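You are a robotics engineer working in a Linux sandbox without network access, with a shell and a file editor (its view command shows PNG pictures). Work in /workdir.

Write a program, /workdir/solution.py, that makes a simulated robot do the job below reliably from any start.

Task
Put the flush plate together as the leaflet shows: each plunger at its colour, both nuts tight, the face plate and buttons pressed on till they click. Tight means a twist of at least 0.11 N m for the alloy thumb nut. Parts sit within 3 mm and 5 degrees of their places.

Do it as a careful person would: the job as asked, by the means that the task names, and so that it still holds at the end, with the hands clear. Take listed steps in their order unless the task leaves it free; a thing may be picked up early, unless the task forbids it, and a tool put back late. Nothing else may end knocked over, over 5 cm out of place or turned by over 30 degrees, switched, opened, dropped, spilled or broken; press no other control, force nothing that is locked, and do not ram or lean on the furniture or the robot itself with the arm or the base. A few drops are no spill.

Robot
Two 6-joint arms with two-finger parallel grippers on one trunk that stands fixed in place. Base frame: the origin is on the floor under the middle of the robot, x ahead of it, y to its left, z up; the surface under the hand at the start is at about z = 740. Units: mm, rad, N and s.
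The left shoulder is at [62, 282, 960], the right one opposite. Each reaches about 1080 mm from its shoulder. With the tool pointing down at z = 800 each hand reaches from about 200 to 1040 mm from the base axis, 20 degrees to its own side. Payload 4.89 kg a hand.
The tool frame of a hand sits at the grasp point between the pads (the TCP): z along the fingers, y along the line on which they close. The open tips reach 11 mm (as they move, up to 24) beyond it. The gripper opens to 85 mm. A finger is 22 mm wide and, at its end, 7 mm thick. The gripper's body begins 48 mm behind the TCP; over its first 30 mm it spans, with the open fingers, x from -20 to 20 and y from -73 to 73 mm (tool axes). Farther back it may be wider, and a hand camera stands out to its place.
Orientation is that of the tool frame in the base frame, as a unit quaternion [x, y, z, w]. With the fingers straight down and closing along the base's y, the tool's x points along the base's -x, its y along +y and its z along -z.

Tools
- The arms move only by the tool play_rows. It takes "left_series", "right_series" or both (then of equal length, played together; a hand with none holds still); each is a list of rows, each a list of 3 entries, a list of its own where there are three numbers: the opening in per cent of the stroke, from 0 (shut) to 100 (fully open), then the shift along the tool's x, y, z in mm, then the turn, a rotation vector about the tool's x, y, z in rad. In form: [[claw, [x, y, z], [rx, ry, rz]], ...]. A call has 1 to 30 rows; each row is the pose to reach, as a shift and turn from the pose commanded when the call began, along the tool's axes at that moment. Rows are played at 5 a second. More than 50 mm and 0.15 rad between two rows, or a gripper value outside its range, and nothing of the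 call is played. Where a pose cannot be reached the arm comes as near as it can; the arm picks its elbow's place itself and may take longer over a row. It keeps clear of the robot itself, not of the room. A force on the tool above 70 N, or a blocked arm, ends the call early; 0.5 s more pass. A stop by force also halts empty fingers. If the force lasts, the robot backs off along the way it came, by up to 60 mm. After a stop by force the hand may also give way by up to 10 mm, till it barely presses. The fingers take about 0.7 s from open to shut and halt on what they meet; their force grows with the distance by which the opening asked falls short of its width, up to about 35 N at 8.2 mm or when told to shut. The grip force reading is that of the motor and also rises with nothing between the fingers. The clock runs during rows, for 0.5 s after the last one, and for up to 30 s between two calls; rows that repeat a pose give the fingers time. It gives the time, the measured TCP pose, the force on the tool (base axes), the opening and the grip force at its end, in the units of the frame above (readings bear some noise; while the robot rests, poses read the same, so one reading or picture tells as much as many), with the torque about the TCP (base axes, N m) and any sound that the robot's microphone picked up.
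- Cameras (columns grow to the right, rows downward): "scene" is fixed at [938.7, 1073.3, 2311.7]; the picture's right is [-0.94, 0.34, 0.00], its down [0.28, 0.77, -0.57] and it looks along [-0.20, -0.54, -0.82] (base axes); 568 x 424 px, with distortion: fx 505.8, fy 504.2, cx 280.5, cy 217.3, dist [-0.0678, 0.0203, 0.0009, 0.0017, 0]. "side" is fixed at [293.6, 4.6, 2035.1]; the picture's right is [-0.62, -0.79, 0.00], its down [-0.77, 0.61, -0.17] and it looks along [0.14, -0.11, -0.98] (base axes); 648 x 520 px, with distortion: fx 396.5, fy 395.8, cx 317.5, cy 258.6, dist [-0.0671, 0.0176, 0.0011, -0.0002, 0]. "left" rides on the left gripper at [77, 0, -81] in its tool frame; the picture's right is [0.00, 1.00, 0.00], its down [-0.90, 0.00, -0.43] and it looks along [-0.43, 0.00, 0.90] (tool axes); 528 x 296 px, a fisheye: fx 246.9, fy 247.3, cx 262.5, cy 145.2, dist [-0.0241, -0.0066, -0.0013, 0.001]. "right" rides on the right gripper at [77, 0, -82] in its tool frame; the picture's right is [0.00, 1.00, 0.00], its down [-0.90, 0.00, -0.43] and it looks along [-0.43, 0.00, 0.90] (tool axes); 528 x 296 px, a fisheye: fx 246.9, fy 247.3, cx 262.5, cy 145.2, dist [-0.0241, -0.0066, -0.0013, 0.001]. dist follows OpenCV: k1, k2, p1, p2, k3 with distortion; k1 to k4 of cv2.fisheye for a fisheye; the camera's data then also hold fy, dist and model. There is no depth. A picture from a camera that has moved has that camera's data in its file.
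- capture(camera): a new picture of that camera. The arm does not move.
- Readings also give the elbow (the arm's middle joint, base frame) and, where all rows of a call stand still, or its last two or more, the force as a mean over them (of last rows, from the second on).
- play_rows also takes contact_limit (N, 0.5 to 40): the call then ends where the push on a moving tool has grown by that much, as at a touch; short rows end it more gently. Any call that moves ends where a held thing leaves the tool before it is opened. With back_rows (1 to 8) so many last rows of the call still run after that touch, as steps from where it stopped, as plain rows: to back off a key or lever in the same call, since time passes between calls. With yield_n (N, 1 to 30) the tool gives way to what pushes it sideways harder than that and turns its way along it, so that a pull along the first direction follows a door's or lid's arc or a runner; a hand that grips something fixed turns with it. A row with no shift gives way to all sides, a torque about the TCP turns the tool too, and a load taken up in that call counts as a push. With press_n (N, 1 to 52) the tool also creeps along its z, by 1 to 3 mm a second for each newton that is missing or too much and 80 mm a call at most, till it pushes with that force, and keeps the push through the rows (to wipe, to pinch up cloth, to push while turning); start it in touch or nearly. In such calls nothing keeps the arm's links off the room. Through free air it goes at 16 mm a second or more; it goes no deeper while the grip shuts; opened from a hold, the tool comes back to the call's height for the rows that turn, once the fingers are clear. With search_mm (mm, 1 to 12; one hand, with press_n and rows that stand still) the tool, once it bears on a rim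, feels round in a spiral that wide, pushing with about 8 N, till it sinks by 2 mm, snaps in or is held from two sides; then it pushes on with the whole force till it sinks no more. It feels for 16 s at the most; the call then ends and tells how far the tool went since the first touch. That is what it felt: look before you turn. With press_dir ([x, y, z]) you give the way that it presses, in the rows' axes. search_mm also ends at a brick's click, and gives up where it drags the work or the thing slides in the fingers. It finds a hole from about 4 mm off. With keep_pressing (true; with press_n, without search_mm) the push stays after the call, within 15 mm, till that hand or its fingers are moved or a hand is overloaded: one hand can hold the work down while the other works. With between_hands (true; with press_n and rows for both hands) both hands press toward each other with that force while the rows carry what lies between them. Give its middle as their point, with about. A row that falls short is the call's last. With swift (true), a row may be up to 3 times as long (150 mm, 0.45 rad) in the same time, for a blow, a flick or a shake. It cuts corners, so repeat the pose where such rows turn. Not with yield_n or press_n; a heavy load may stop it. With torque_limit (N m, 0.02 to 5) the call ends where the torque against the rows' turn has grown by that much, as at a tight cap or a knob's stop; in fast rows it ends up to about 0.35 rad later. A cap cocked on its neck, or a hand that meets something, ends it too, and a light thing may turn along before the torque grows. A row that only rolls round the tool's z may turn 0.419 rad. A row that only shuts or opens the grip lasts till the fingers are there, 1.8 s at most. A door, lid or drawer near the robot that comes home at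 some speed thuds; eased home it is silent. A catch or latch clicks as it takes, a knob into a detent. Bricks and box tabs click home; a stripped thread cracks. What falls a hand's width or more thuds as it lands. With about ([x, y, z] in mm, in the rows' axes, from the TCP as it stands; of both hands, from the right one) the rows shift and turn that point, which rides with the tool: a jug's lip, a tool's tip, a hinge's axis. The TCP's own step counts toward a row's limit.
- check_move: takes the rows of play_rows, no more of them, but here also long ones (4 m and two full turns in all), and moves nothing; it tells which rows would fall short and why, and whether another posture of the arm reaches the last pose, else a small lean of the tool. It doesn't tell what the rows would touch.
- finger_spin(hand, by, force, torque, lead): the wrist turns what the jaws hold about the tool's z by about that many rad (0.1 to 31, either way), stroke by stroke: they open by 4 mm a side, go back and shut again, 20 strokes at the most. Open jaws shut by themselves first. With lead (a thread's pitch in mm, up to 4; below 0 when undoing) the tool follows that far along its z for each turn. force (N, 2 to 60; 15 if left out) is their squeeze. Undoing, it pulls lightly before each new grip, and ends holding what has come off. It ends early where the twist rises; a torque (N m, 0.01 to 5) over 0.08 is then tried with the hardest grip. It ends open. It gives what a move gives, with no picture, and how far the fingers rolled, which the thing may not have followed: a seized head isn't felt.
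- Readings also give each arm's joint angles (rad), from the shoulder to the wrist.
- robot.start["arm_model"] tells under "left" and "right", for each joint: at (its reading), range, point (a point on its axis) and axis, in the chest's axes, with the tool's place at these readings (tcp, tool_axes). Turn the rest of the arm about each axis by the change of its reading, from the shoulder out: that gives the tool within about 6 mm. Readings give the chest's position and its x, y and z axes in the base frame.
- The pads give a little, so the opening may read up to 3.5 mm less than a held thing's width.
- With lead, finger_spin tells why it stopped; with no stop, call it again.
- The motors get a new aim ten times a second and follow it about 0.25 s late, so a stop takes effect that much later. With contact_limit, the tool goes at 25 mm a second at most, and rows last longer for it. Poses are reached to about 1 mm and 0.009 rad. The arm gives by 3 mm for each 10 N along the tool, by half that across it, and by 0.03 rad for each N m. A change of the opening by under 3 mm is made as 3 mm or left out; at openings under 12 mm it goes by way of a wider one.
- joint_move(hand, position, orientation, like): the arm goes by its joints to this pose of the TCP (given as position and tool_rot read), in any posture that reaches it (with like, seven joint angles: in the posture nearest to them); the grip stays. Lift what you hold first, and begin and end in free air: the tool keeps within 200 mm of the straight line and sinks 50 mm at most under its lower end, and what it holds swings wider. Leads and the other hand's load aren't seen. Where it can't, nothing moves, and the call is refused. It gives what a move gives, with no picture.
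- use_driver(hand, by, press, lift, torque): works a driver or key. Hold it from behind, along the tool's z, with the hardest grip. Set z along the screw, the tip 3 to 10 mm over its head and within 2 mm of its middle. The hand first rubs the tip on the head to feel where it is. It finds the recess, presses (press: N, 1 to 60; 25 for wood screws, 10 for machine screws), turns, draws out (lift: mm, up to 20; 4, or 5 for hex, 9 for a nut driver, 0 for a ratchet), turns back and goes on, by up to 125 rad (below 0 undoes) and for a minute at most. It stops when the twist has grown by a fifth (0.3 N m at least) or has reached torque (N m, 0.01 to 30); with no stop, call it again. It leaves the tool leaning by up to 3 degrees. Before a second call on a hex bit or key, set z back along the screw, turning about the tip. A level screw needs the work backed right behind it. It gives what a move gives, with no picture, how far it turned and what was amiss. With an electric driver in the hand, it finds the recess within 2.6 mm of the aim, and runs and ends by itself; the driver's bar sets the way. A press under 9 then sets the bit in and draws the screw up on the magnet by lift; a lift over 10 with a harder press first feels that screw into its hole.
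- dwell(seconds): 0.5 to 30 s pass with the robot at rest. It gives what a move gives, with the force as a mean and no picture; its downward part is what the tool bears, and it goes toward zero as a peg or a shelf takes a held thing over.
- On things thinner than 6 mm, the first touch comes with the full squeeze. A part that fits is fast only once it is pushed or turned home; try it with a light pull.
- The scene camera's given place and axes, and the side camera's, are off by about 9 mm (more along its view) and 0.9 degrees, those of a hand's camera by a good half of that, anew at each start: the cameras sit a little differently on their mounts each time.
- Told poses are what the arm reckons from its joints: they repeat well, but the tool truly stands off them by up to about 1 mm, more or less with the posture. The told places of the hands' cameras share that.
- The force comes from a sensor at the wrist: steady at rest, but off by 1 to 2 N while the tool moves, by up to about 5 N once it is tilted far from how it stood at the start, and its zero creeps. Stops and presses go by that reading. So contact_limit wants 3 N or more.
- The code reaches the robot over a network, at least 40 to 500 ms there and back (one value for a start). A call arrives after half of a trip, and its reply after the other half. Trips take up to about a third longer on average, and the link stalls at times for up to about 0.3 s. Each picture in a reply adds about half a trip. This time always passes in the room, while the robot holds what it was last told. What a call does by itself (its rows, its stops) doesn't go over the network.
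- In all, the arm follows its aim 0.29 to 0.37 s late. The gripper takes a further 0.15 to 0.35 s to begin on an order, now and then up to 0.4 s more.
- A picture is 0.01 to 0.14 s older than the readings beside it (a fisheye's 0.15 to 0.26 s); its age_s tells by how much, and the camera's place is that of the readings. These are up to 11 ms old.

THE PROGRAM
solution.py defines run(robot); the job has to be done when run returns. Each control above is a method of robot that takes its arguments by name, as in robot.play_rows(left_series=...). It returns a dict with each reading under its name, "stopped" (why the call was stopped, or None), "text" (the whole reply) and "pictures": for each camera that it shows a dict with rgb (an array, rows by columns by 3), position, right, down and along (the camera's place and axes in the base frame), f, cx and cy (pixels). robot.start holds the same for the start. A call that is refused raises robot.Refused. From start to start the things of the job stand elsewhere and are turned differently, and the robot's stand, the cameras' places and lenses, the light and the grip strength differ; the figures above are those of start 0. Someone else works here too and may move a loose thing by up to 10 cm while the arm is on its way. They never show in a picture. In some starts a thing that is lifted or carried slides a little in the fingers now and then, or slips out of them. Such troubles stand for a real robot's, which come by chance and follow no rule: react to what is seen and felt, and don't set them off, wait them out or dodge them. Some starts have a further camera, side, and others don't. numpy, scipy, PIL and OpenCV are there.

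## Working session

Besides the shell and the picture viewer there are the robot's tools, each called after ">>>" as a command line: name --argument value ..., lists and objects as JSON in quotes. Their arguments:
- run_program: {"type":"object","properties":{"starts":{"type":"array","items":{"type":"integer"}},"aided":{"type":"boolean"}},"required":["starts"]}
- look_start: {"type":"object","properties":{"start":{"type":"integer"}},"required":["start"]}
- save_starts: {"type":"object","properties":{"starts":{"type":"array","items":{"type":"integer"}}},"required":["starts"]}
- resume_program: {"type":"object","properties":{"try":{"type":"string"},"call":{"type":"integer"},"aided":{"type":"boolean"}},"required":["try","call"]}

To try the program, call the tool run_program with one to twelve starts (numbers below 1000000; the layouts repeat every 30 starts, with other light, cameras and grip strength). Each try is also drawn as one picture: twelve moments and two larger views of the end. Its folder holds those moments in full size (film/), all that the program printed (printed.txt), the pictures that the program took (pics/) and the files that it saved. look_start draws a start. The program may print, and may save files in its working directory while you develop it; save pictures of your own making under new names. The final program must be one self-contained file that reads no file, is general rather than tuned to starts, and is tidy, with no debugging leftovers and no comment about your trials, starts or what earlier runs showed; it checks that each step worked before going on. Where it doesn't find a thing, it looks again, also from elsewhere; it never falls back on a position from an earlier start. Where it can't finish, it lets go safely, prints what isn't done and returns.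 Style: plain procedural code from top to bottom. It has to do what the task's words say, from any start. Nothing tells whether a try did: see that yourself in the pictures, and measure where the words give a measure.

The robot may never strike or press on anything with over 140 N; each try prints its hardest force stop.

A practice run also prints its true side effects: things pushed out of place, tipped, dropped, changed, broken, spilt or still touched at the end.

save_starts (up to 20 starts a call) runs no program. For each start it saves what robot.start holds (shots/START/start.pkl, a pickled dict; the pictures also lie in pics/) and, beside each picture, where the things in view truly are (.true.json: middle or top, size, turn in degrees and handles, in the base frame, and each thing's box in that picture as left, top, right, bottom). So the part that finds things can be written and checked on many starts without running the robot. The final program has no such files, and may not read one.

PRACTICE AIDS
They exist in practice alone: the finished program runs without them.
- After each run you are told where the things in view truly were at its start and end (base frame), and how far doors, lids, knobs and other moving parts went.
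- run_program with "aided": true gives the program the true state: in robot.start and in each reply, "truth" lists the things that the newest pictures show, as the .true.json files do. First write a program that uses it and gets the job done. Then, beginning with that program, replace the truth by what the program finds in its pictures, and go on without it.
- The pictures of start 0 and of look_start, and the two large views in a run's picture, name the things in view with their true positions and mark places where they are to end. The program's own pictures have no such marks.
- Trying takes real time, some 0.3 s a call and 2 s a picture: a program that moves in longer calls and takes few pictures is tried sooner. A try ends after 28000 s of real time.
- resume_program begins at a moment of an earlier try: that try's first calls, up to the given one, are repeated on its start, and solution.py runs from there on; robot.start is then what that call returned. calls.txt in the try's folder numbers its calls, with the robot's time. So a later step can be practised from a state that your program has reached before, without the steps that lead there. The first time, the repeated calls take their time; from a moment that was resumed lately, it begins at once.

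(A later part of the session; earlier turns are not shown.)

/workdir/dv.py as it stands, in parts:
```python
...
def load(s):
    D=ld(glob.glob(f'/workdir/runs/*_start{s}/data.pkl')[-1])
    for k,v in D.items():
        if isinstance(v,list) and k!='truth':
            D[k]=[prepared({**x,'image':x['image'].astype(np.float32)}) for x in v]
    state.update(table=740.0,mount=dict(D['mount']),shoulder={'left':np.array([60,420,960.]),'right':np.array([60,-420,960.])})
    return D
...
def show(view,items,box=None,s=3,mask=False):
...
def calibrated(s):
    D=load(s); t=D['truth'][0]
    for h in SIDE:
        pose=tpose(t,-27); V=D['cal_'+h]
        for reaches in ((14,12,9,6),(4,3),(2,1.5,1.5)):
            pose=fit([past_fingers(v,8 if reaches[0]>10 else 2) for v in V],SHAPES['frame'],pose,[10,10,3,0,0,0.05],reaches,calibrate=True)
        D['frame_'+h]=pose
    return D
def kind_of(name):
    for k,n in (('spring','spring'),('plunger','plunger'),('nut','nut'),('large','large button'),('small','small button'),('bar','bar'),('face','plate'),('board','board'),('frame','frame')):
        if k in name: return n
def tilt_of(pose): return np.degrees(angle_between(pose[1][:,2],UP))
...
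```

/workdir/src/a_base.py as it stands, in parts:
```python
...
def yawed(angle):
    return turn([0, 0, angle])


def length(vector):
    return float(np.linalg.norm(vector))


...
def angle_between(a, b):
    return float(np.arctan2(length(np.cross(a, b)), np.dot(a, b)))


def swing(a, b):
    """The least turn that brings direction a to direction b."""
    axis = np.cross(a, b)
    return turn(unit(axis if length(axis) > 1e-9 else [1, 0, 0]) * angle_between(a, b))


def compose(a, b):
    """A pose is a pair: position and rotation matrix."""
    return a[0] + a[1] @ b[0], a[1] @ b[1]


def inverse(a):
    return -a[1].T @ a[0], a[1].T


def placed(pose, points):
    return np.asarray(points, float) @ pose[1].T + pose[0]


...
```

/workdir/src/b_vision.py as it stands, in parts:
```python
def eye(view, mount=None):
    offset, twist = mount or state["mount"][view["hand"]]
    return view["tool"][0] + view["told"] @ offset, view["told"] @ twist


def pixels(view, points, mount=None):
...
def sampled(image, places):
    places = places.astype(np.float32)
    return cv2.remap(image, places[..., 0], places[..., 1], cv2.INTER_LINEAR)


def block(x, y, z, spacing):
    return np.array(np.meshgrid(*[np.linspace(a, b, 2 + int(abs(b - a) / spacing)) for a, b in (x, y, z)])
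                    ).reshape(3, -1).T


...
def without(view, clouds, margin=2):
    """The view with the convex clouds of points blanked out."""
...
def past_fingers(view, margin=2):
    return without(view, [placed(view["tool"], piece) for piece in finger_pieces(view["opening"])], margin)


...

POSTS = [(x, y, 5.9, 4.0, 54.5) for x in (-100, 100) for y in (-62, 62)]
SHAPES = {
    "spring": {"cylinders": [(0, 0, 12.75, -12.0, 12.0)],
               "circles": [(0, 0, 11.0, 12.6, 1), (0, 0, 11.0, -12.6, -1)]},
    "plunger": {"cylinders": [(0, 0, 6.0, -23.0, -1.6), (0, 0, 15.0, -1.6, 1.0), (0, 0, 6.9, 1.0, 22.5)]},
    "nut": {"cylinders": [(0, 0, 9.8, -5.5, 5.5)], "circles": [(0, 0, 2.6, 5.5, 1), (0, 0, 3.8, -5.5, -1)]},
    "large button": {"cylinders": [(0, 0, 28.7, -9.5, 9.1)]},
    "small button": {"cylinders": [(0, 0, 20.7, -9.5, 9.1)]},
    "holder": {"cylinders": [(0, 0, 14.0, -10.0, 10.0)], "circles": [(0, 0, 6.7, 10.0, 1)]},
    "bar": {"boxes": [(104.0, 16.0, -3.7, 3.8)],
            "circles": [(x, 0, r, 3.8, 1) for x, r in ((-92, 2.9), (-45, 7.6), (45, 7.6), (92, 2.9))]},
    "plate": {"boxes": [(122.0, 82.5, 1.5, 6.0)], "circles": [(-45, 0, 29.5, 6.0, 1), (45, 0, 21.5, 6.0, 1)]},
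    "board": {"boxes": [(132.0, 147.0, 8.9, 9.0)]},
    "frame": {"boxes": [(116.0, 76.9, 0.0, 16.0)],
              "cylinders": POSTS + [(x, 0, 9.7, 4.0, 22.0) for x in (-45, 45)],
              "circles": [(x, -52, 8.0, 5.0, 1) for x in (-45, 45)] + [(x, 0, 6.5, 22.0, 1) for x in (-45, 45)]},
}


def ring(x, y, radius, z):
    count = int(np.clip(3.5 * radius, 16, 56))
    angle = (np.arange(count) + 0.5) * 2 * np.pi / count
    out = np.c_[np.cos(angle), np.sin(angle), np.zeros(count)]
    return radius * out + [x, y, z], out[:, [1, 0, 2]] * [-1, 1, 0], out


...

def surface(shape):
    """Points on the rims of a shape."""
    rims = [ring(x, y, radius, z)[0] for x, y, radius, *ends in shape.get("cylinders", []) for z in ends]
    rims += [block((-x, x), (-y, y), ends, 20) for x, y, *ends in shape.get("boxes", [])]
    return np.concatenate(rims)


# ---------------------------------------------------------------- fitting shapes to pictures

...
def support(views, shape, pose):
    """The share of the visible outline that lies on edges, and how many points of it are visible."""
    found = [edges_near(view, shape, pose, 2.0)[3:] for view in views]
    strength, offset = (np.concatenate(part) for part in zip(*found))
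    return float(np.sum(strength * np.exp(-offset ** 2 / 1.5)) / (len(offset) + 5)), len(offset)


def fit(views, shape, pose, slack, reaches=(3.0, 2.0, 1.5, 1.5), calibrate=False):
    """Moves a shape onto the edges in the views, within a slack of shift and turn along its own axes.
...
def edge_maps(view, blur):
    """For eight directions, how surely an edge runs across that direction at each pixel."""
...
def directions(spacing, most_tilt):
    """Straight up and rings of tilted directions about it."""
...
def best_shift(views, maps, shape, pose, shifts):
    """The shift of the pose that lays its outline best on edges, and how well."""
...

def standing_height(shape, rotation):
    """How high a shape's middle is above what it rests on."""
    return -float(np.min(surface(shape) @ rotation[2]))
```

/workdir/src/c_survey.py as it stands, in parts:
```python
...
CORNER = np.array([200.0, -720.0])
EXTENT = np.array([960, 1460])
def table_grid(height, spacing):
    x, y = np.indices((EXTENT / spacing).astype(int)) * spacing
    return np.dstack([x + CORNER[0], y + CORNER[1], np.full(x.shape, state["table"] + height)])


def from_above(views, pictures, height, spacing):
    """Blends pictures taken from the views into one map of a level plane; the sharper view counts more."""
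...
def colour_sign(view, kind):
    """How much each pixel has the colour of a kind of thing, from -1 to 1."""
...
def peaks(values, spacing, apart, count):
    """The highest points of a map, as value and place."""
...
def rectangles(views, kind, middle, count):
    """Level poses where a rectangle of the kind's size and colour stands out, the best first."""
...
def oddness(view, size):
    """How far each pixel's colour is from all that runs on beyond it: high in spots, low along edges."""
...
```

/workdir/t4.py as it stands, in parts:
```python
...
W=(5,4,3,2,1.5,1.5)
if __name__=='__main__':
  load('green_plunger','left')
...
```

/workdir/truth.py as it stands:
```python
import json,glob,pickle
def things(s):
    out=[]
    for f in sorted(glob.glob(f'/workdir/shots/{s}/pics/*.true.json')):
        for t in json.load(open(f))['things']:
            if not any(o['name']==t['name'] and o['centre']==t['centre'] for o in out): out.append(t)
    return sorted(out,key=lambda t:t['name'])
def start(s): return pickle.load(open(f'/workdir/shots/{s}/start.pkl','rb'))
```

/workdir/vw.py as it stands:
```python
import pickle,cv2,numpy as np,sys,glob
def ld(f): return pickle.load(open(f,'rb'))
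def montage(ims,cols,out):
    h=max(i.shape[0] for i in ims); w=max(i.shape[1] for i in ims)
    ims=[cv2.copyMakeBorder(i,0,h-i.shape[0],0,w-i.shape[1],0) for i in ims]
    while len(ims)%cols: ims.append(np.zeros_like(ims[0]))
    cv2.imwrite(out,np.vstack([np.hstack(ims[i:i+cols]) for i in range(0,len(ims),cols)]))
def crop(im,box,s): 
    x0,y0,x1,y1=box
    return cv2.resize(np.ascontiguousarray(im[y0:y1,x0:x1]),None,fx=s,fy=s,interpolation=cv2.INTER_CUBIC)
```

View /workdir/v/a.png

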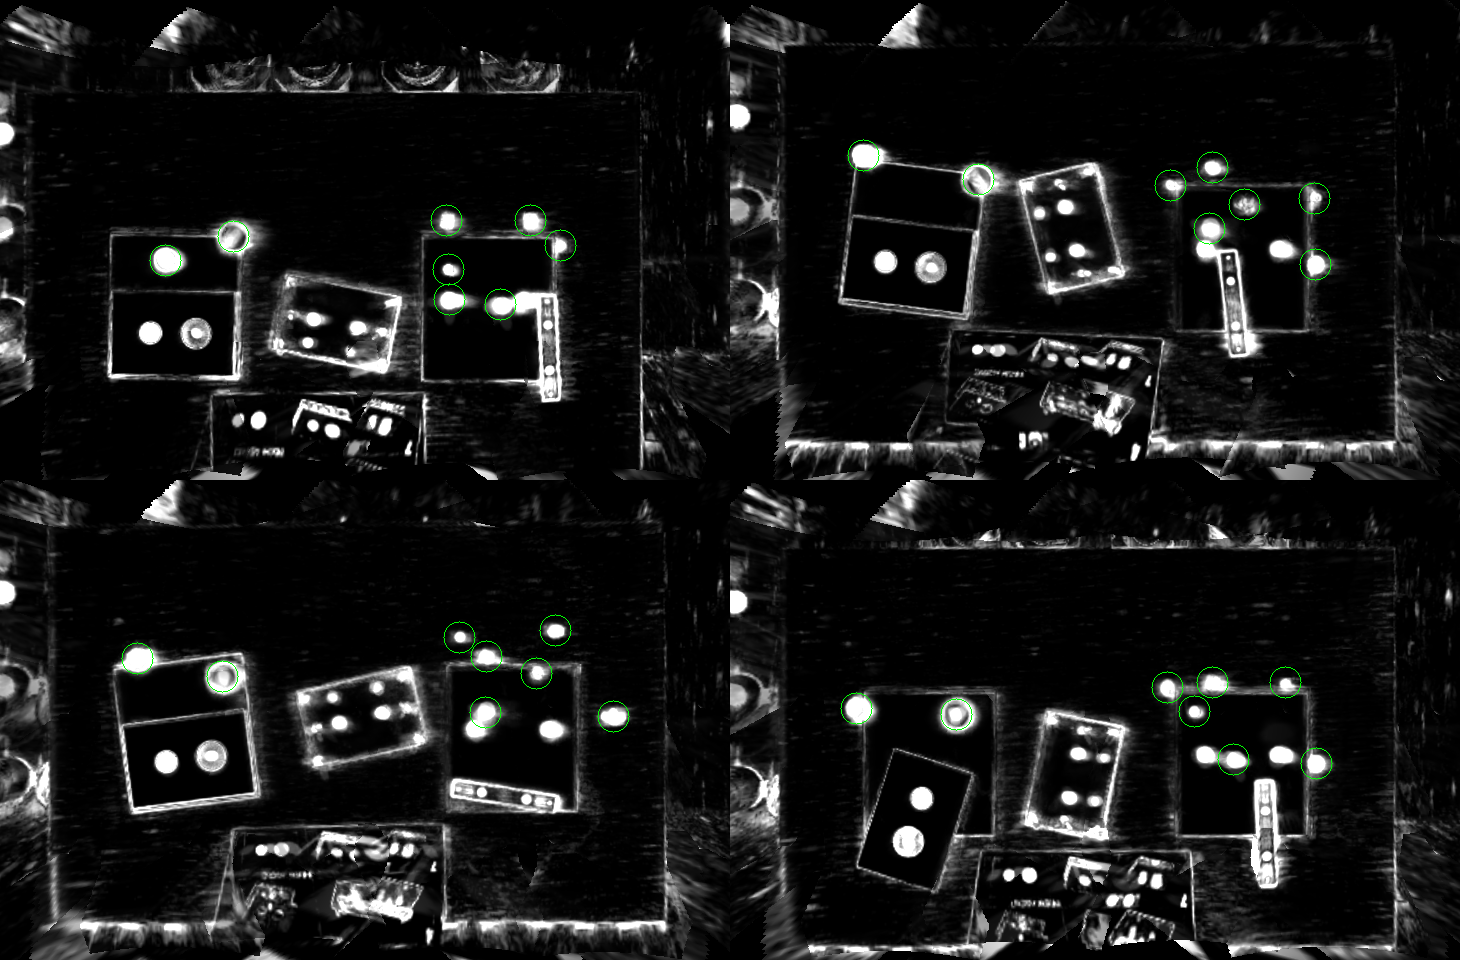

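```bash
cd /workdir && python3 - <<'E'
s=open('src/b_vision.py').read()
a=s.index('POSTS ='); b=s.index('def ring(')
s=s[:a]+'''POSTS = [(x, y, 5.9, 4.0, 54.5) for x in (-100, 100) for y in (-62, 62)]
STUDS = [(x, 0, radius, 4.0, top) for x in (-92, 92) for radius, top in ((8.0, 35.0), (2.5, 53.5))]
SLEEVES = [(x, 0, 9.7, 4.0, 22.0) for x in (-45, 45)]
DOTS = {"blue": (-45, -52, 8.0, 5.0, 1), "green": (45, -52, 8.0, 5.0, 1)}
PLUNGER = {"cylinders": [(0, 0, 6.0, -23.0, -1.6), (0, 0, 15.0, -1.6, 1.0), (0, 0, 6.9, 1.0, 22.5)]}
SHAPES = {
    "spring": {"cylinders": [(0, 0, 12.75, -12.0, 12.0)],
               "circles": [(0, 0, 11.0, 12.6, 1), (0, 0, 11.0, -12.6, -1)]},
    "blue plunger": PLUNGER,
    "green plunger": PLUNGER,
    "nut": {"cylinders": [(0, 0, 9.8, -5.5, 5.5)], "circles": [(0, 0, 2.6, 5.5, 1), (0, 0, 3.8, -5.5, -1)]},
    "large button": {"cylinders": [(0, 0, 28.7, -9.5, 9.1)]},
    "small button": {"cylinders": [(0, 0, 20.7, -9.5, 9.1)]},
    "holder": {"cylinders": [(0, 0, 14.0, -10.0, 10.0)], "circles": [(0, 0, 6.7, 10.0, 1)]},
    "bar": {"boxes": [(104.0, 16.0, -3.7, 3.8)],
            "circles": [(x, 0, r, 3.8, 1) for x, r in ((-92, 2.9), (-45, 7.6), (45, 7.6), (92, 2.9))]},
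    "plate": {"boxes": [(122.0, 82.5, 1.5, 6.0)], "circles": [(-45, 0, 29.5, 6.0, 1), (45, 0, 21.5, 6.0, 1)]},
    "board": {"boxes": [(132.0, 147.0, 8.9, 9.0)]},
    "frame": {"boxes": [(116.0, 76.9, 0.0, 16.0)], "cylinders": POSTS + SLEEVES,
              "circles": [*DOTS.values(), (-45, 0, 6.5, 22.0, 1), (45, 0, 6.5, 22.0, 1)]},
}


'''+s[b:]
a=s.index('def surface('); b=s.index('# ---------------------------------------------------------------- fitting')
s=s[:a]+'''def drums(cylinders):
    return [np.concatenate([ring(x, y, radius, z)[0] for z in ends]) for x, y, radius, *ends in cylinders]


def pieces(kind):
    """The room that a thing takes up, as convex clouds of points in its own frame."""
    if kind == "frame":
        walls = [block((-116, 116), (74 * side, 77 * side), (0, 16), 20) for side in (-1, 1)]
        walls += [block((113 * side, 116 * side), (-77, 77), (0, 16), 20) for side in (-1, 1)]
        return [block((-116, 116), (-77, 77), (0, 4), 20)] + walls + drums(POSTS + STUDS + SLEEVES)
    boxes = {"bar": (104, 16, -4, 4), "plate": (122, 82.5, -6, 6), "board": (135, 150, 0, 9)}
    if kind in boxes:
        half_x, half_y, *ends = boxes[kind]
        return [block((-half_x, half_x), (-half_y, half_y), ends, 10)]
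    return drums(SHAPES[kind]["cylinders"])


def clouds(kind, pose):
    return [placed(pose, piece) for piece in pieces(kind)]


'''+s[b:]
a=s.index('def standing_height(')
s=s[:a]+'''def standing_height(kind, rotation):
    """How high a thing's middle is above what it rests on."""
    return -float(np.min(np.concatenate(pieces(kind)) @ rotation[2]))


def tilt(pose):
    return angle_between(pose[1][:, 2], UP)


def levelled(pose):
    return pose[0], swing(pose[1][:, 2], UP) @ pose[1]
'''
open('src/b_vision.py','w').write(s)

s=open('src/c_survey.py').read()
s+='''

def find_rectangle(views, kind, middle):
    """The best fit of the frame, bar or plate, tried both ways round, and how sure it is."""
    found = [(0.0, None)]
    for score, (position, rotation) in rectangles(views, kind, middle, 2):
        for way in (0, np.pi) if score > 0.4 else ():
            pose = position, rotation @ yawed(way)
            pose = fit(views, SHAPES[kind], pose, [6, 6, 4, 0, 0, 0.05], (5, 3, 2, 1.5))
            sure = support(views, SHAPES[kind], pose)
            if kind == "frame":
                sure += 0.1 * sum(colour_at(views, colour, placed(pose, [x, y, z]), 8)
                                  for colour, (x, y, _, z, _) in DOTS.items())
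            found.append((min(score, 0.7) + sure, pose))
    return max(found, key=lambda entry: entry[0])[1]


def colour_at(views, colour, point, radius):
    """How much of a colour the views show about a point, from 0 to 1."""
    disc = point + block((-radius, radius), (-radius, radius), (0, 0), radius / 4)
    shares = [np.mean(sampled(colour_sign(view, colour), pixels(view, disc)[None]) > 0)
              for view in best_views(views, point, 3)]
    return min(1.0, 3 * max(shares, default=0.0))


def best_views(views, point, count):
    """The nearest of the views that show a point clearly."""
    about = point + block((-12, 12), (-12, 12), (0, 0), 12)
    showing = [view for view in views if sampled(view["clear"], pixels(view, about)[None]).mean() > 0.6]
    return sorted(showing, key=lambda view: length(eye(view)[0] - point))[:count]


def find_leaflet(views):
    """The front edge of the leaning leaflet: its x and the range of its y."""
    white = from_above(views, [colour_sign(view, "plate") for view in views], 5, 4.0) > -0.4
    grid = table_grid(0, 4.0)
    for thing in state["things"]:
        if thing["kind"] == "plate":
            white &= np.max(np.abs(placed(inverse(thing["pose"]), grid)[..., :2]) - [122, 82.5], axis=2) > 15
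    white &= (grid[..., 0] > state["frame"][0][0] + 60) & (np.abs(grid[..., 1] - state["frame"][0][1]) < 400)
    labels, count = ndimage.label(ndimage.binary_opening(ndimage.binary_closing(white, iterations=2), iterations=3))
    sizes = np.bincount(labels.ravel())[1:]
    if not count or sizes.max() < 300:
        return None
    cells = grid[labels == sizes.argmax() + 1]
    front = np.percentile(cells[:, 0], 1)
    near = cells[cells[:, 0] < front + 50, 1]
    return front, near.min(), near.max()


# ---------------------------------------------------------------- what stands where

FLAT = ("board", "plate", "bar")
ROUND = {"spring": 13, "nut": 10, "holder": 14, "small button": 21, "large button": 29,
         "blue plunger": 23, "green plunger": 23}


def mounted():
    return [{"kind": kind, "pose": compose(state["frame"], seat)} for kind, seat in state["mounted"]]


def heights(things, margin=0):
    """A map of the heights above the table in 1 mm cells, each thing widened by a margin."""
    found = np.zeros(EXTENT, np.float32)
    if state["leaflet"]:
        front, right, left = state["leaflet"]
        slope = np.clip(1.4 * (np.arange(EXTENT[0]) + CORNER[0] - front + 20), 0, 275)
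        found[:, max(0, int(right - CORNER[1]) - 20):int(left - CORNER[1]) + 20] = slope[:, None]
    solids = [cloud for thing in things for cloud in clouds(thing["kind"], thing["pose"])]
    for cloud in sorted(solids, key=lambda cloud: cloud[:, 2].max()):
        corners = cv2.convexHull(np.round(cloud[:, 1::-1] - CORNER[::-1]).astype(np.int32))
        cv2.fillConvexPoly(found, corners, float(cloud[:, 2].max() - state["table"]))
    return cv2.dilate(found, cv2.getStructuringElement(cv2.MORPH_ELLIPSE, (2 * margin + 1,) * 2))


def all_but(thing=None):
    frame = {"kind": "frame", "pose": state["frame"]}
    return [other for other in state["things"] if other is not thing] + [frame] + mounted()


def height_at(height_map, points):
    cells = np.clip(points[..., :2] - CORNER + 0.5, 0, EXTENT - 1).astype(int)
    return state["table"] + height_map[cells[..., 0], cells[..., 1]]


def ground():
    """The heights of all that a small part may lie on."""
    return heights([thing for thing in all_but() if thing["kind"] not in ROUND])


def examine(views, floor, place, kind, close):
    """The likeliest pose of a round part near a place, in any way that it may lie, and how sure that is."""
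    shape, big = SHAPES[kind], "button" in kind
    step = (2.0 if big else 1.2) if close else 1.8
    blur = step if close else 0.8
    maps = [view.setdefault(blur, None) for view in views]
    maps = [edge_maps(view, blur) if known is None else known for view, known in zip(views, maps)]
    for view, known in zip(views, maps):
        view[blur] = known
    under = height_at(floor, place + block((-1, 1), (-1, 1), (0, 0), 0.15)[:, :2] * (0.8 * ROUND[kind] + 4))
    shifts = block((-8, 8), (-8, 8), (0, min(np.ptp(under), 60)), 1.4 * step)
    most_tilt = 0 if kind == "holder" else np.pi / 2 if kind == "spring" or big else np.pi
    tries = []
    for axis in directions(np.pi / 14 if close else np.pi / 6, most_tilt):
        rotation = swing(UP, axis)
        start = np.array([*place, under.min() + standing_height(kind, rotation)]), rotation
        tries.append(best_shift(views, maps, shape, start, shifts))
    tries = tries[:1] + sorted(tries[1:], key=lambda entry: -entry[0])[:7 if close else 2]
    poses = [fit(views, shape, pose, [3, 3, 3 if close else 1, 0.2, 0.2, 0]) for _, pose in tries]
    sure, pose = max(((support(views, shape, pose) - 0.03 * (tilt(pose) > 0.15), pose) for pose in poses),
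                     key=lambda entry: entry[0])
    if tilt(pose) < (0.2 if np.ptp(under) < 2 else 0.07):
        pose = fit(views, shape, levelled(pose), [2, 2, 2, 0, 0, 0])
    return sure, pose


def classified(views, floor, place, kinds, close):
    """The thing at a place, with how well each of the kinds fits there."""
    fits = {kind: examine(views, floor, place, kind, close) for kind in kinds}
    kind = max(fits, key=lambda name: fits[name][0])
    return {"kind": kind, "pose": fits[kind][1], "likeness": {name: entry[0] for name, entry in fits.items()}}


def blanked(view):
    """The view without the hand, the frame's fittings, the bar, the plate's holes and what is mounted."""
    known = [placed(state["frame"], piece) for piece in drums(POSTS + STUDS + SLEEVES + [
        (x, y, radius, z, z) for x, y, radius, z, _ in DOTS.values()])]
    for thing in mounted() + [thing for thing in state["things"] if thing["kind"] in ("bar", "plate")]:
        holes = [(x, y, radius, -6, z) for x, y, radius, z, _ in SHAPES["plate"]["circles"]]
        known += [placed(thing["pose"], piece)
                  for piece in (drums(holes) if thing["kind"] == "plate" else pieces(thing["kind"]))]
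    return without(view, known, 1)


def take_stock():
    """Lists the boards and the loose parts that the latest pictures from above show."""
    views = [past_fingers(view) for hand in SIDE for view in state["views"][hand]]
    things = state["things"] = []
    for score, pose in rectangles(views, "board", 0, 2):
        if score > 0.38:
            things.append({"kind": "board", "likeness": {},
                           "pose": fit(views, SHAPES["board"], pose, [5, 5, 0, 0, 0, 0.04], (4, 2, 1.5))})
    for kind, middle in (("plate", 13), ("bar", 11)):
        pose = None if any(kind == name for name, _ in state["mounted"]) else find_rectangle(views, kind, middle)
        if pose:
            things.append({"kind": kind, "pose": pose, "likeness": {kind: 1.0}})
    state["leaflet"] = state["leaflet"] or find_leaflet(views)
    floor = ground()
    views = [blanked(view) for view in views]
    odd = from_above(views, [oddness(view, 14) for view in views], 16, 2.0)
    searches = [(from_above(views, [np.maximum(colour_sign(view, colour), 0) for view in views], 25, 2.0),
                 6, 0.2, [colour + " plunger"]) for colour in DOTS]
    searches += [(odd, 14, 0.075, ["large button", "small button"]), (odd, 5, 0.06, ["spring", "nut", "holder"])]
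    for values, size, least, kinds in searches:
        allowed = cv2.erode((floor[::2, ::2] < 70).astype(np.uint8), np.ones((15, 15), np.uint8))
        for value, place in peaks(cv2.GaussianBlur(values, (0, 0), size / 2) * allowed, 2.0, 18, 40):
            point = np.array([*place, state["table"] + 16])
            taken = any(length(thing["pose"][0][:2] - place) < ROUND[thing["kind"]]
                        for thing in things if thing["kind"] in ROUND)
            showing = best_views(views, point, 3)
            if value > least and not taken and len(showing) > 1 and hands_for(point):
                thing = classified(showing, floor, place, kinds, False)
                if thing["likeness"][thing["kind"]] > (0.4 if size > 10 else 0.25):
                    things.append(thing)


def hands_for(point):
    """The hands that can reach down to a point, the nearer one first."""
    far = {hand: length((point - state["shoulder"][hand])[:2]) for hand in SIDE}
    return [hand for hand in sorted(SIDE, key=far.get) if 230 < far[hand] < 975]
'''
open('src/c_survey.py','w').write(s)
s=open('src/b_vision.py').read()
s=s.replace('''    """The share of the visible outline that lies on edges, and how many points of it are visible."""''','''    """The share of the visible outline that lies on edges."""''').replace("(len(offset) + 5)), len(offset)","(len(offset) + 5))")
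open('src/b_vision.py','w').write(s)
s=open('dv.py').read()
s=s.replace("('plunger','plunger')","('blue','blue plunger'),('green','green plunger')")
open('dv.py','w').write(s)
E
cat > t11.py <<'E'
from dv import *
def report(truth):
    used=set()
    for th in state['things']:
        c=th['pose'][0]; t=min(truth,key=lambda t:length(c[:2]-t['centre'][:2])); d=length(c[:2]-t['centre'][:2])
        ok=d<8 and kind_of(t['name'])==th['kind']
        if ok: used.add(id(t))
        print('   ','ok ' if ok else '?? ',th['kind'],c.round(),'tilt',round(tilt_of(th['pose'])),{k:round(v,2) for k,v in th['likeness'].items()},(t['name'],t['tilt'],round(d,1)) if d<15 else '')
    print('   MISSED',[(t['name'],t['centre']) for t in truth if id(t) not in used and 'frame' not in t['name'] and 'leaflet' not in t['name']],'leaflet',state['leaflet'])
if __name__=='__main__':
  for s in (61,63,69,76):
    D=load(s); V=[past_fingers(v) for h in SIDE for v in D['high_'+h]]; t0=time.time()
    print(s,find_rectangle(V,'frame',0),time.time()-t0)
    D=calibrated(s); t0=time.time()
    state.update(views={h:D['high_'+h] for h in SIDE},frame=D['frame_left'],mounted=[],leaflet=None)
    take_stock(); print(s,round(time.time()-t0,1)); report(D['truth'])
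E
python3 t11.py
```

```text
61 (array([841.07, -52.54, 740.36]), array([[ 0.2 , -0.98,  0.  ],
       [ 0.98,  0.2 ,  0.  ],
       [ 0.  ,  0.  ,  1.  ]])) 0.768439769744873
61 15.6
    ok  board [814. 254. 740.] tilt 0 {} ('flush plate parts board', 0, 3.7)
    ??  board [ 808. -379.  740.] tilt 0 {} ('flush plate fittings board', 0, 8.1)
    ok  plate [ 861. -379.  753.] tilt 0 {'plate': 1.0} ('face plate', 0, 5.7)
    ok  bar [893. 376. 753.] tilt 0 {'bar': 1.0} ('retaining bar', 0, 1.0)
    ok  blue plunger [808. 279. 772.] tilt 0 {'blue plunger': 0.66} ('blue plunger', 0, 1.2)
    ok  green plunger [798. 177. 773.] tilt 0 {'green plunger': 0.66} ('green plunger', 0, 1.0)
    ok  small button [ 720. -390.  758.] tilt 0 {'large button': 0.3, 'small button': 0.79} ('small flush button', 0, 0.5)
    ??  small button [ 466. -718.  759.] tilt 37 {'large button': 0.33, 'small button': 0.42} 
    ok  large button [ 673. -254.  758.] tilt 0 {'large button': 0.62, 'small button': 0.3} ('large flush button', 0, 0.7)
    ??  small button [916.  60. 761.] tilt 51 {'large button': 0.31, 'small button': 0.42} 
    ??  small button [ 936. -259.  776.] tilt 60 {'large button': 0.39, 'small button': 0.43} 
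    ??  small button [809.  69. 762.] tilt 83 {'large button': 0.36, 'small button': 0.53} 
    ??  small button [ 876. -172.  757.] tilt 59 {'large button': 0.19, 'small button': 0.46} 
    ??  holder [798. 328. 760.] tilt 0 {'spring': 0.6, 'nut': 0.53, 'holder': 0.78} 
    ok  spring [641. 173. 756.] tilt 89 {'spring': 0.58, 'nut': 0.51, 'holder': 0.53} ('return spring', 90, 1.5)
    ok  spring [641. 339. 753.] tilt 89 {'spring': 0.65, 'nut': 0.6, 'holder': 0.49} ('return spring', 90, 1.6)
    ok  nut [690. 399. 746.] tilt 5 {'spring': 0.42, 'nut': 0.81, 'holder': 0.39} ('alloy thumb nut', 0, 1.3)
    ok  nut [738. 175. 754.] tilt 0 {'spring': 0.3, 'nut': 0.84, 'holder': 0.35} ('alloy thumb nut', 0, 0.6)
    ??  spring [ 662. -721.  758.] tilt 63 {'spring': 0.34, 'nut': 0.31, 'holder': 0.32} 
    ??  spring [930.  41. 752.] tilt 80 {'spring': 0.68, 'nut': 0.63, 'holder': 0.42} 
    ??  spring [ 900. -710.  756.] tilt 55 {'spring': 0.33, 'nut': 0.27, 'holder': 0.23} 
    ??  spring [ 690. -218.  756.] tilt 92 {'spring': 0.26, 'nut': 0.23, 'holder': 0.17} 
    ??  nut [862.  73. 750.] tilt 105 {'spring': 0.29, 'nut': 0.39, 'holder': 0.28} 
    ??  spring [369. 171. 749.] tilt 75 {'spring': 0.26, 'nut': 0.21, 'holder': 0.15} 
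    ??  nut [913. -62. 761.] tilt 71 {'spring': 0.36, 'nut': 0.36, 'holder': 0.18} 
    ??  nut [ 945. -480.  753.] tilt 123 {'spring': 0.32, 'nut': 0.4, 'holder': 0.28} 
    ??  spring [ 902. -688.  755.] tilt 54 {'spring': 0.47, 'nut': 0.46, 'holder': 0.22} 
    ??  spring [ 962. -286.  773.] tilt 61 {'spring': 0.47, 'nut': 0.34, 'holder': 0.22} 
    ??  nut [ 804. -683.  750.] tilt 126 {'spring': 0.46, 'nut': 0.51, 'holder': 0.25} 
    ??  spring [ 428. -729.  753.] tilt 82 {'spring': 0.32, 'nut': 0.3, 'holder': 0.25} 
    ??  nut [ 849. -246.  759.] tilt 77 {'spring': 0.29, 'nut': 0.56, 'holder': 0.23} 
    ??  nut [ 792. -701.  752.] tilt 74 {'spring': 0.29, 'nut': 0.4, 'holder': 0.25} 
   MISSED [('flush plate fittings board', [814.0, -374.0, 744.0])] leaflet (np.float64(992.0), np.float64(-308.0), np.float64(124.0))
63 (array([651.66, -44.56, 738.73]), array([[ 0.97, -0.25,  0.  ],
       [ 0.25,  0.97,  0.  ],
       [ 0.  ,  0.  ,  1.  ]])) 1.0881633758544922
63 15.4
    ok  board [715. 303. 740.] tilt 0 {} ('flush plate parts board', 0, 3.1)
    ??  board [ 670. -363.  740.] tilt 0 {} ('flush plate fittings board', 0, 9.5)
    ??  plate [ 717. -370.  748.] tilt 0 {'plate': 1.0} ('face plate', 0, 12.7)
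    ok  bar [806. 284. 750.] tilt 0 {'bar': 1.0} ('retaining bar', 0, 0.6)
    ok  blue plunger [728. 451. 763.] tilt 0 {'blue plunger': 0.59} ('blue plunger', 0, 0.9)
    ok  green plunger [657. 237. 772.] tilt 0 {'green plunger': 0.62} ('green plunger', 0, 0.7)
    ok  small button [ 510. -454.  757.] tilt 23 {'large button': 0.3, 'small button': 0.56} ('small flush button', 24, 1.1)
    ??  small button [ 430. -708.  757.] tilt 37 {'large button': 0.31, 'small button': 0.45} 
    ??  small button [ 806. -637.  759.] tilt 59 {'large button': 0.37, 'small button': 0.45} 
    ok  large button [ 559. -224.  759.] tilt 0 {'large button': 0.65, 'small button': 0.28} ('large flush button', 0, 1.1)
    ??  holder [698. 228. 759.] tilt 0 {'spring': 0.53, 'nut': 0.46, 'holder': 0.7} 
    ??  holder [698. 378. 759.] tilt 0 {'spring': 0.54, 'nut': 0.42, 'holder': 0.67} 
    ok  spring [535. 246. 749.] tilt 0 {'spring': 0.47, 'nut': 0.42, 'holder': 0.42} ('return spring', 0, 1.7)
    ??  spring [880. 321. 753.] tilt 97 {'spring': 0.29, 'nut': 0.24, 'holder': 0.16} 
    ok  nut [570. 161. 748.] tilt 36 {'spring': 0.23, 'nut': 0.58, 'holder': 0.24} ('alloy thumb nut', 41, 0.4)
    ok  nut [595. 452. 745.] tilt 14 {'spring': 0.3, 'nut': 0.43, 'holder': 0.24} ('alloy thumb nut', 29, 3.7)
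    ??  nut [785. -56. 756.] tilt 97 {'spring': 0.24, 'nut': 0.39, 'holder': 0.24} 
    ??  nut [ 568. -132.  748.] tilt 13 {'spring': 0.57, 'nut': 0.57, 'holder': 0.43} 
    ??  spring [741.  50. 750.] tilt 85 {'spring': 0.57, 'nut': 0.52, 'holder': 0.36} 
    ??  nut [551.  24. 750.] tilt 64 {'spring': 0.35, 'nut': 0.42, 'holder': 0.32} 
    ??  nut [ 733. -402.  760.] tilt 15 {'spring': 0.25, 'nut': 0.41, 'holder': 0.36} 
    ok  spring [608. 308. 764.] tilt 0 {'spring': 0.59, 'nut': 0.52, 'holder': 0.52} ('return spring', 0, 0.7)
    ??  nut [ 860. -717.  750.] tilt 125 {'spring': 0.31, 'nut': 0.35, 'holder': 0.28} 
    ??  nut [ 696. -231.  760.] tilt 80 {'spring': 0.33, 'nut': 0.47, 'holder': 0.18} 
    ??  nut [ 678. -229.  760.] tilt 80 {'spring': 0.25, 'nut': 0.51, 'holder': 0.24} 
    ??  nut [ 615. -638.  746.] tilt 124 {'spring': 0.48, 'nut': 0.48, 'holder': 0.26} 
    ??  spring [ 638. -111.  753.] tilt 88 {'spring': 0.32, 'nut': 0.21, 'holder': 0.17} 
   MISSED [('face plate', [728.0, -364.0, 755.0]), ('flush plate fittings board', [678.0, -358.0, 744.0])] leaflet (np.float64(868.0), np.float64(-308.0), np.float64(140.0))
69 (array([681.26,   5.9 , 733.38]), array([[ 0.21,  0.98,  0.  ],
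       [-0.98,  0.21,  0.  ],
       [ 0.  ,  0.  ,  1.  ]])) 0.9925200939178467
69 18.6
    ok  board [717. 305. 740.] tilt 0 {} ('flush plate parts board', 0, 1.9)
    ok  board [ 710. -344.  740.] tilt 0 {} ('flush plate fittings board', 0, 7.2)
    ok  plate [ 759. -339.  757.] tilt 0 {'plate': 1.0} ('face plate', 0, 5.6)
    ok  bar [831. 287. 753.] tilt 0 {'bar': 1.0} ('retaining bar', 0, 0.4)
    ok  blue plunger [673. 498. 763.] tilt 153 {'blue plunger': 0.45} ('blue plunger', 110, 8.0)
    ok  green plunger [664. 249. 771.] tilt 0 {'green plunger': 0.63} ('green plunger', 0, 0.7)
    ok  small button [ 558. -446.  756.] tilt 15 {'large button': 0.28, 'small button': 0.6} ('small flush button', 19, 1.1)
    ??  small button [ 424. -715.  759.] tilt 36 {'large button': 0.26, 'small button': 0.45} 
    ok  large button [ 593. -275.  761.] tilt 0 {'large button': 0.73, 'small button': 0.25} ('large flush button', 0, 1.5)
    ??  small button [556. 243. 765.] tilt 69 {'large button': 0.3, 'small button': 0.42} ('return spring', 0, 9.6)
    ??  small button [576. 365. 758.] tilt 95 {'large button': 0.3, 'small button': 0.46} 
    ??  small button [910. -65. 780.] tilt 85 {'large button': 0.38, 'small button': 0.42} 
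    ??  holder [698. 377. 759.] tilt 0 {'spring': 0.56, 'nut': 0.47, 'holder': 0.65} 
    ??  holder [698. 227. 758.] tilt 0 {'spring': 0.58, 'nut': 0.52, 'holder': 0.69} 
    ??  nut [502. 389. 753.] tilt 63 {'spring': 0.47, 'nut': 0.5, 'holder': 0.39} ('return spring', 0, 1.7)
    ok  nut [515. 199. 745.] tilt 0 {'spring': 0.26, 'nut': 0.66, 'holder': 0.26} ('alloy thumb nut', 0, 0.9)
    ??  spring [ 809. -638.  755.] tilt 62 {'spring': 0.4, 'nut': 0.39, 'holder': 0.23} 
    ??  nut [ 590. -238.  756.] tilt 95 {'spring': 0.27, 'nut': 0.33, 'holder': 0.23} 
    ??  nut [583.  90. 750.] tilt 89 {'spring': 0.51, 'nut': 0.54, 'holder': 0.36} 
    ??  nut [ 858. -441.  759.] tilt 78 {'spring': 0.4, 'nut': 0.56, 'holder': 0.26} 
    ??  nut [919. 104. 798.] tilt 6 {'spring': 0.45, 'nut': 0.48, 'holder': 0.36} 
    ??  nut [851. 403. 770.] tilt 114 {'spring': 0.3, 'nut': 0.36, 'holder': 0.17} 
    ??  nut [717. 124. 749.] tilt 84 {'spring': 0.55, 'nut': 0.58, 'holder': 0.44} 
    ??  nut [ 633. -121.  750.] tilt 87 {'spring': 0.59, 'nut': 0.6, 'holder': 0.34} 
    ??  spring [658. 104. 752.] tilt 95 {'spring': 0.49, 'nut': 0.38, 'holder': 0.24} 
    ??  spring [607.  38. 763.] tilt 64 {'spring': 0.26, 'nut': 0.25, 'holder': 0.17} 
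    ??  spring [ 852. -362.  774.] tilt 103 {'spring': 0.42, 'nut': 0.41, 'holder': 0.25} 
    ??  nut [580.  71. 769.] tilt 80 {'spring': 0.26, 'nut': 0.46, 'holder': 0.24} 
    ??  nut [ 819. -207.  756.] tilt 99 {'spring': 0.32, 'nut': 0.41, 'holder': 0.23} 
    ??  nut [ 840. -322.  770.] tilt 76 {'spring': 0.42, 'nut': 0.45, 'holder': 0.23} 
   MISSED [('return spring', [501.0, 390.0, 753.0]), ('return spring', [553.0, 252.0, 753.0]), ('alloy thumb nut', [586.0, 352.0, 754.0])] leaflet (np.float64(896.0), np.float64(-264.0), np.float64(164.0))
76 (array([787.97, -35.34, 731.23]), array([[-0.98, -0.2 ,  0.  ],
       [ 0.2 , -0.98,  0.  ],
       [ 0.  ,  0.  ,  1.  ]])) 1.028548002243042
76 14.9
    ok  board [767. 301. 740.] tilt 0 {} ('flush plate parts board', 0, 1.9)
    ok  board [ 764. -329.  740.] tilt 0 {} ('flush plate fittings board', 0, 7.0)
    ??  plate [ 871. -362.  747.] tilt 0 {'plate': 1.0} ('face plate', 0, 12.9)
    ??  bar [912. 341. 728.] tilt 0 {'bar': 1.0} ('retaining bar', 0, 12.6)
    ok  blue plunger [766. 451. 763.] tilt 0 {'blue plunger': 0.7} ('blue plunger', 0, 0.8)
    ok  green plunger [758. 286. 772.] tilt 0 {'green plunger': 0.7} ('green plunger', 0, 0.9)
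    ??  small button [ 442. -712.  758.] tilt 38 {'large button': 0.31, 'small button': 0.5} 
    ok  small button [ 656. -467.  756.] tilt 20 {'large button': 0.39, 'small button': 0.67} ('small flush button', 20, 0.4)
    ??  small button [833. 344. 764.] tilt 30 {'large button': 0.66, 'small button': 0.69} 
    ok  large button [ 668. -268.  758.] tilt 0 {'large button': 0.83, 'small button': 0.32} ('large flush button', 0, 0.2)
    ??  small button [ 832. -634.  760.] tilt 62 {'large button': 0.35, 'small button': 0.47} 
    ??  small button [981. 358. 756.] tilt 34 {'large button': 0.57, 'small button': 0.67} 
    ??  small button [605. 253. 762.] tilt 63 {'large button': 0.41, 'small button': 0.44} ('return spring', 24, 9.0)
    ??  small button [951. 362. 753.] tilt 30 {'large button': 0.51, 'small button': 0.6} 
    ??  small button [ 833. -340.  762.] tilt 15 {'large button': 0.24, 'small button': 0.71} 
    ??  holder [748. 377. 759.] tilt 0 {'spring': 0.56, 'nut': 0.52, 'holder': 0.78} 
    ??  holder [748. 227. 759.] tilt 0 {'spring': 0.56, 'nut': 0.5, 'holder': 0.83} 
    ok  nut [605. 390. 749.] tilt 92 {'spring': 0.48, 'nut': 0.57, 'holder': 0.3} ('alloy thumb nut', 90, 0.4)
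    ??  holder [870. 353. 758.] tilt 29 {'spring': 0.61, 'nut': 0.61, 'holder': 0.72} 
    ok  spring [615. 152. 748.] tilt 0 {'spring': 0.55, 'nut': 0.55, 'holder': 0.52} ('return spring', 0, 2.4)
    ok  nut [663. 207. 754.] tilt 0 {'spring': 0.31, 'nut': 0.84, 'holder': 0.31} ('alloy thumb nut', 0, 0.7)
    ??  nut [890. 356. 757.] tilt 155 {'spring': 0.29, 'nut': 0.35, 'holder': 0.32} 
    ??  nut [912. 371. 749.] tilt 35 {'spring': 0.44, 'nut': 0.56, 'holder': 0.39} 
    ??  nut [901. -44. 750.] tilt 103 {'spring': 0.35, 'nut': 0.42, 'holder': 0.31} 
    ??  spring [319. 253. 756.] tilt 28 {'spring': 0.3, 'nut': 0.22, 'holder': 0.23} 
    ??  nut [698.  54. 748.] tilt 12 {'spring': 0.53, 'nut': 0.56, 'holder': 0.36} 
    ??  nut [ 307. -219.  747.] tilt 90 {'spring': 0.26, 'nut': 0.27, 'holder': 0.24} 
    ??  nut [859.  25. 754.] tilt 52 {'spring': 0.27, 'nut': 0.36, 'holder': 0.27} 
    ??  nut [670. -79. 746.] tilt 86 {'spring': 0.38, 'nut': 0.64, 'holder': 0.34} 
    ??  nut [972. 137. 798.] tilt 6 {'spring': 0.48, 'nut': 0.54, 'holder': 0.39} 
    ??  nut [ 630. -701.  752.] tilt 121 {'spring': 0.26, 'nut': 0.27, 'holder': 0.21} 
   MISSED [('retaining bar', [905.0, 352.0, 753.0]), ('return spring', [605.0, 244.0, 757.0]), ('face plate', [877.0, -351.0, 755.0])] leaflet (np.float64(948.0), np.float64(-228.0), np.float64(200.0))
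```

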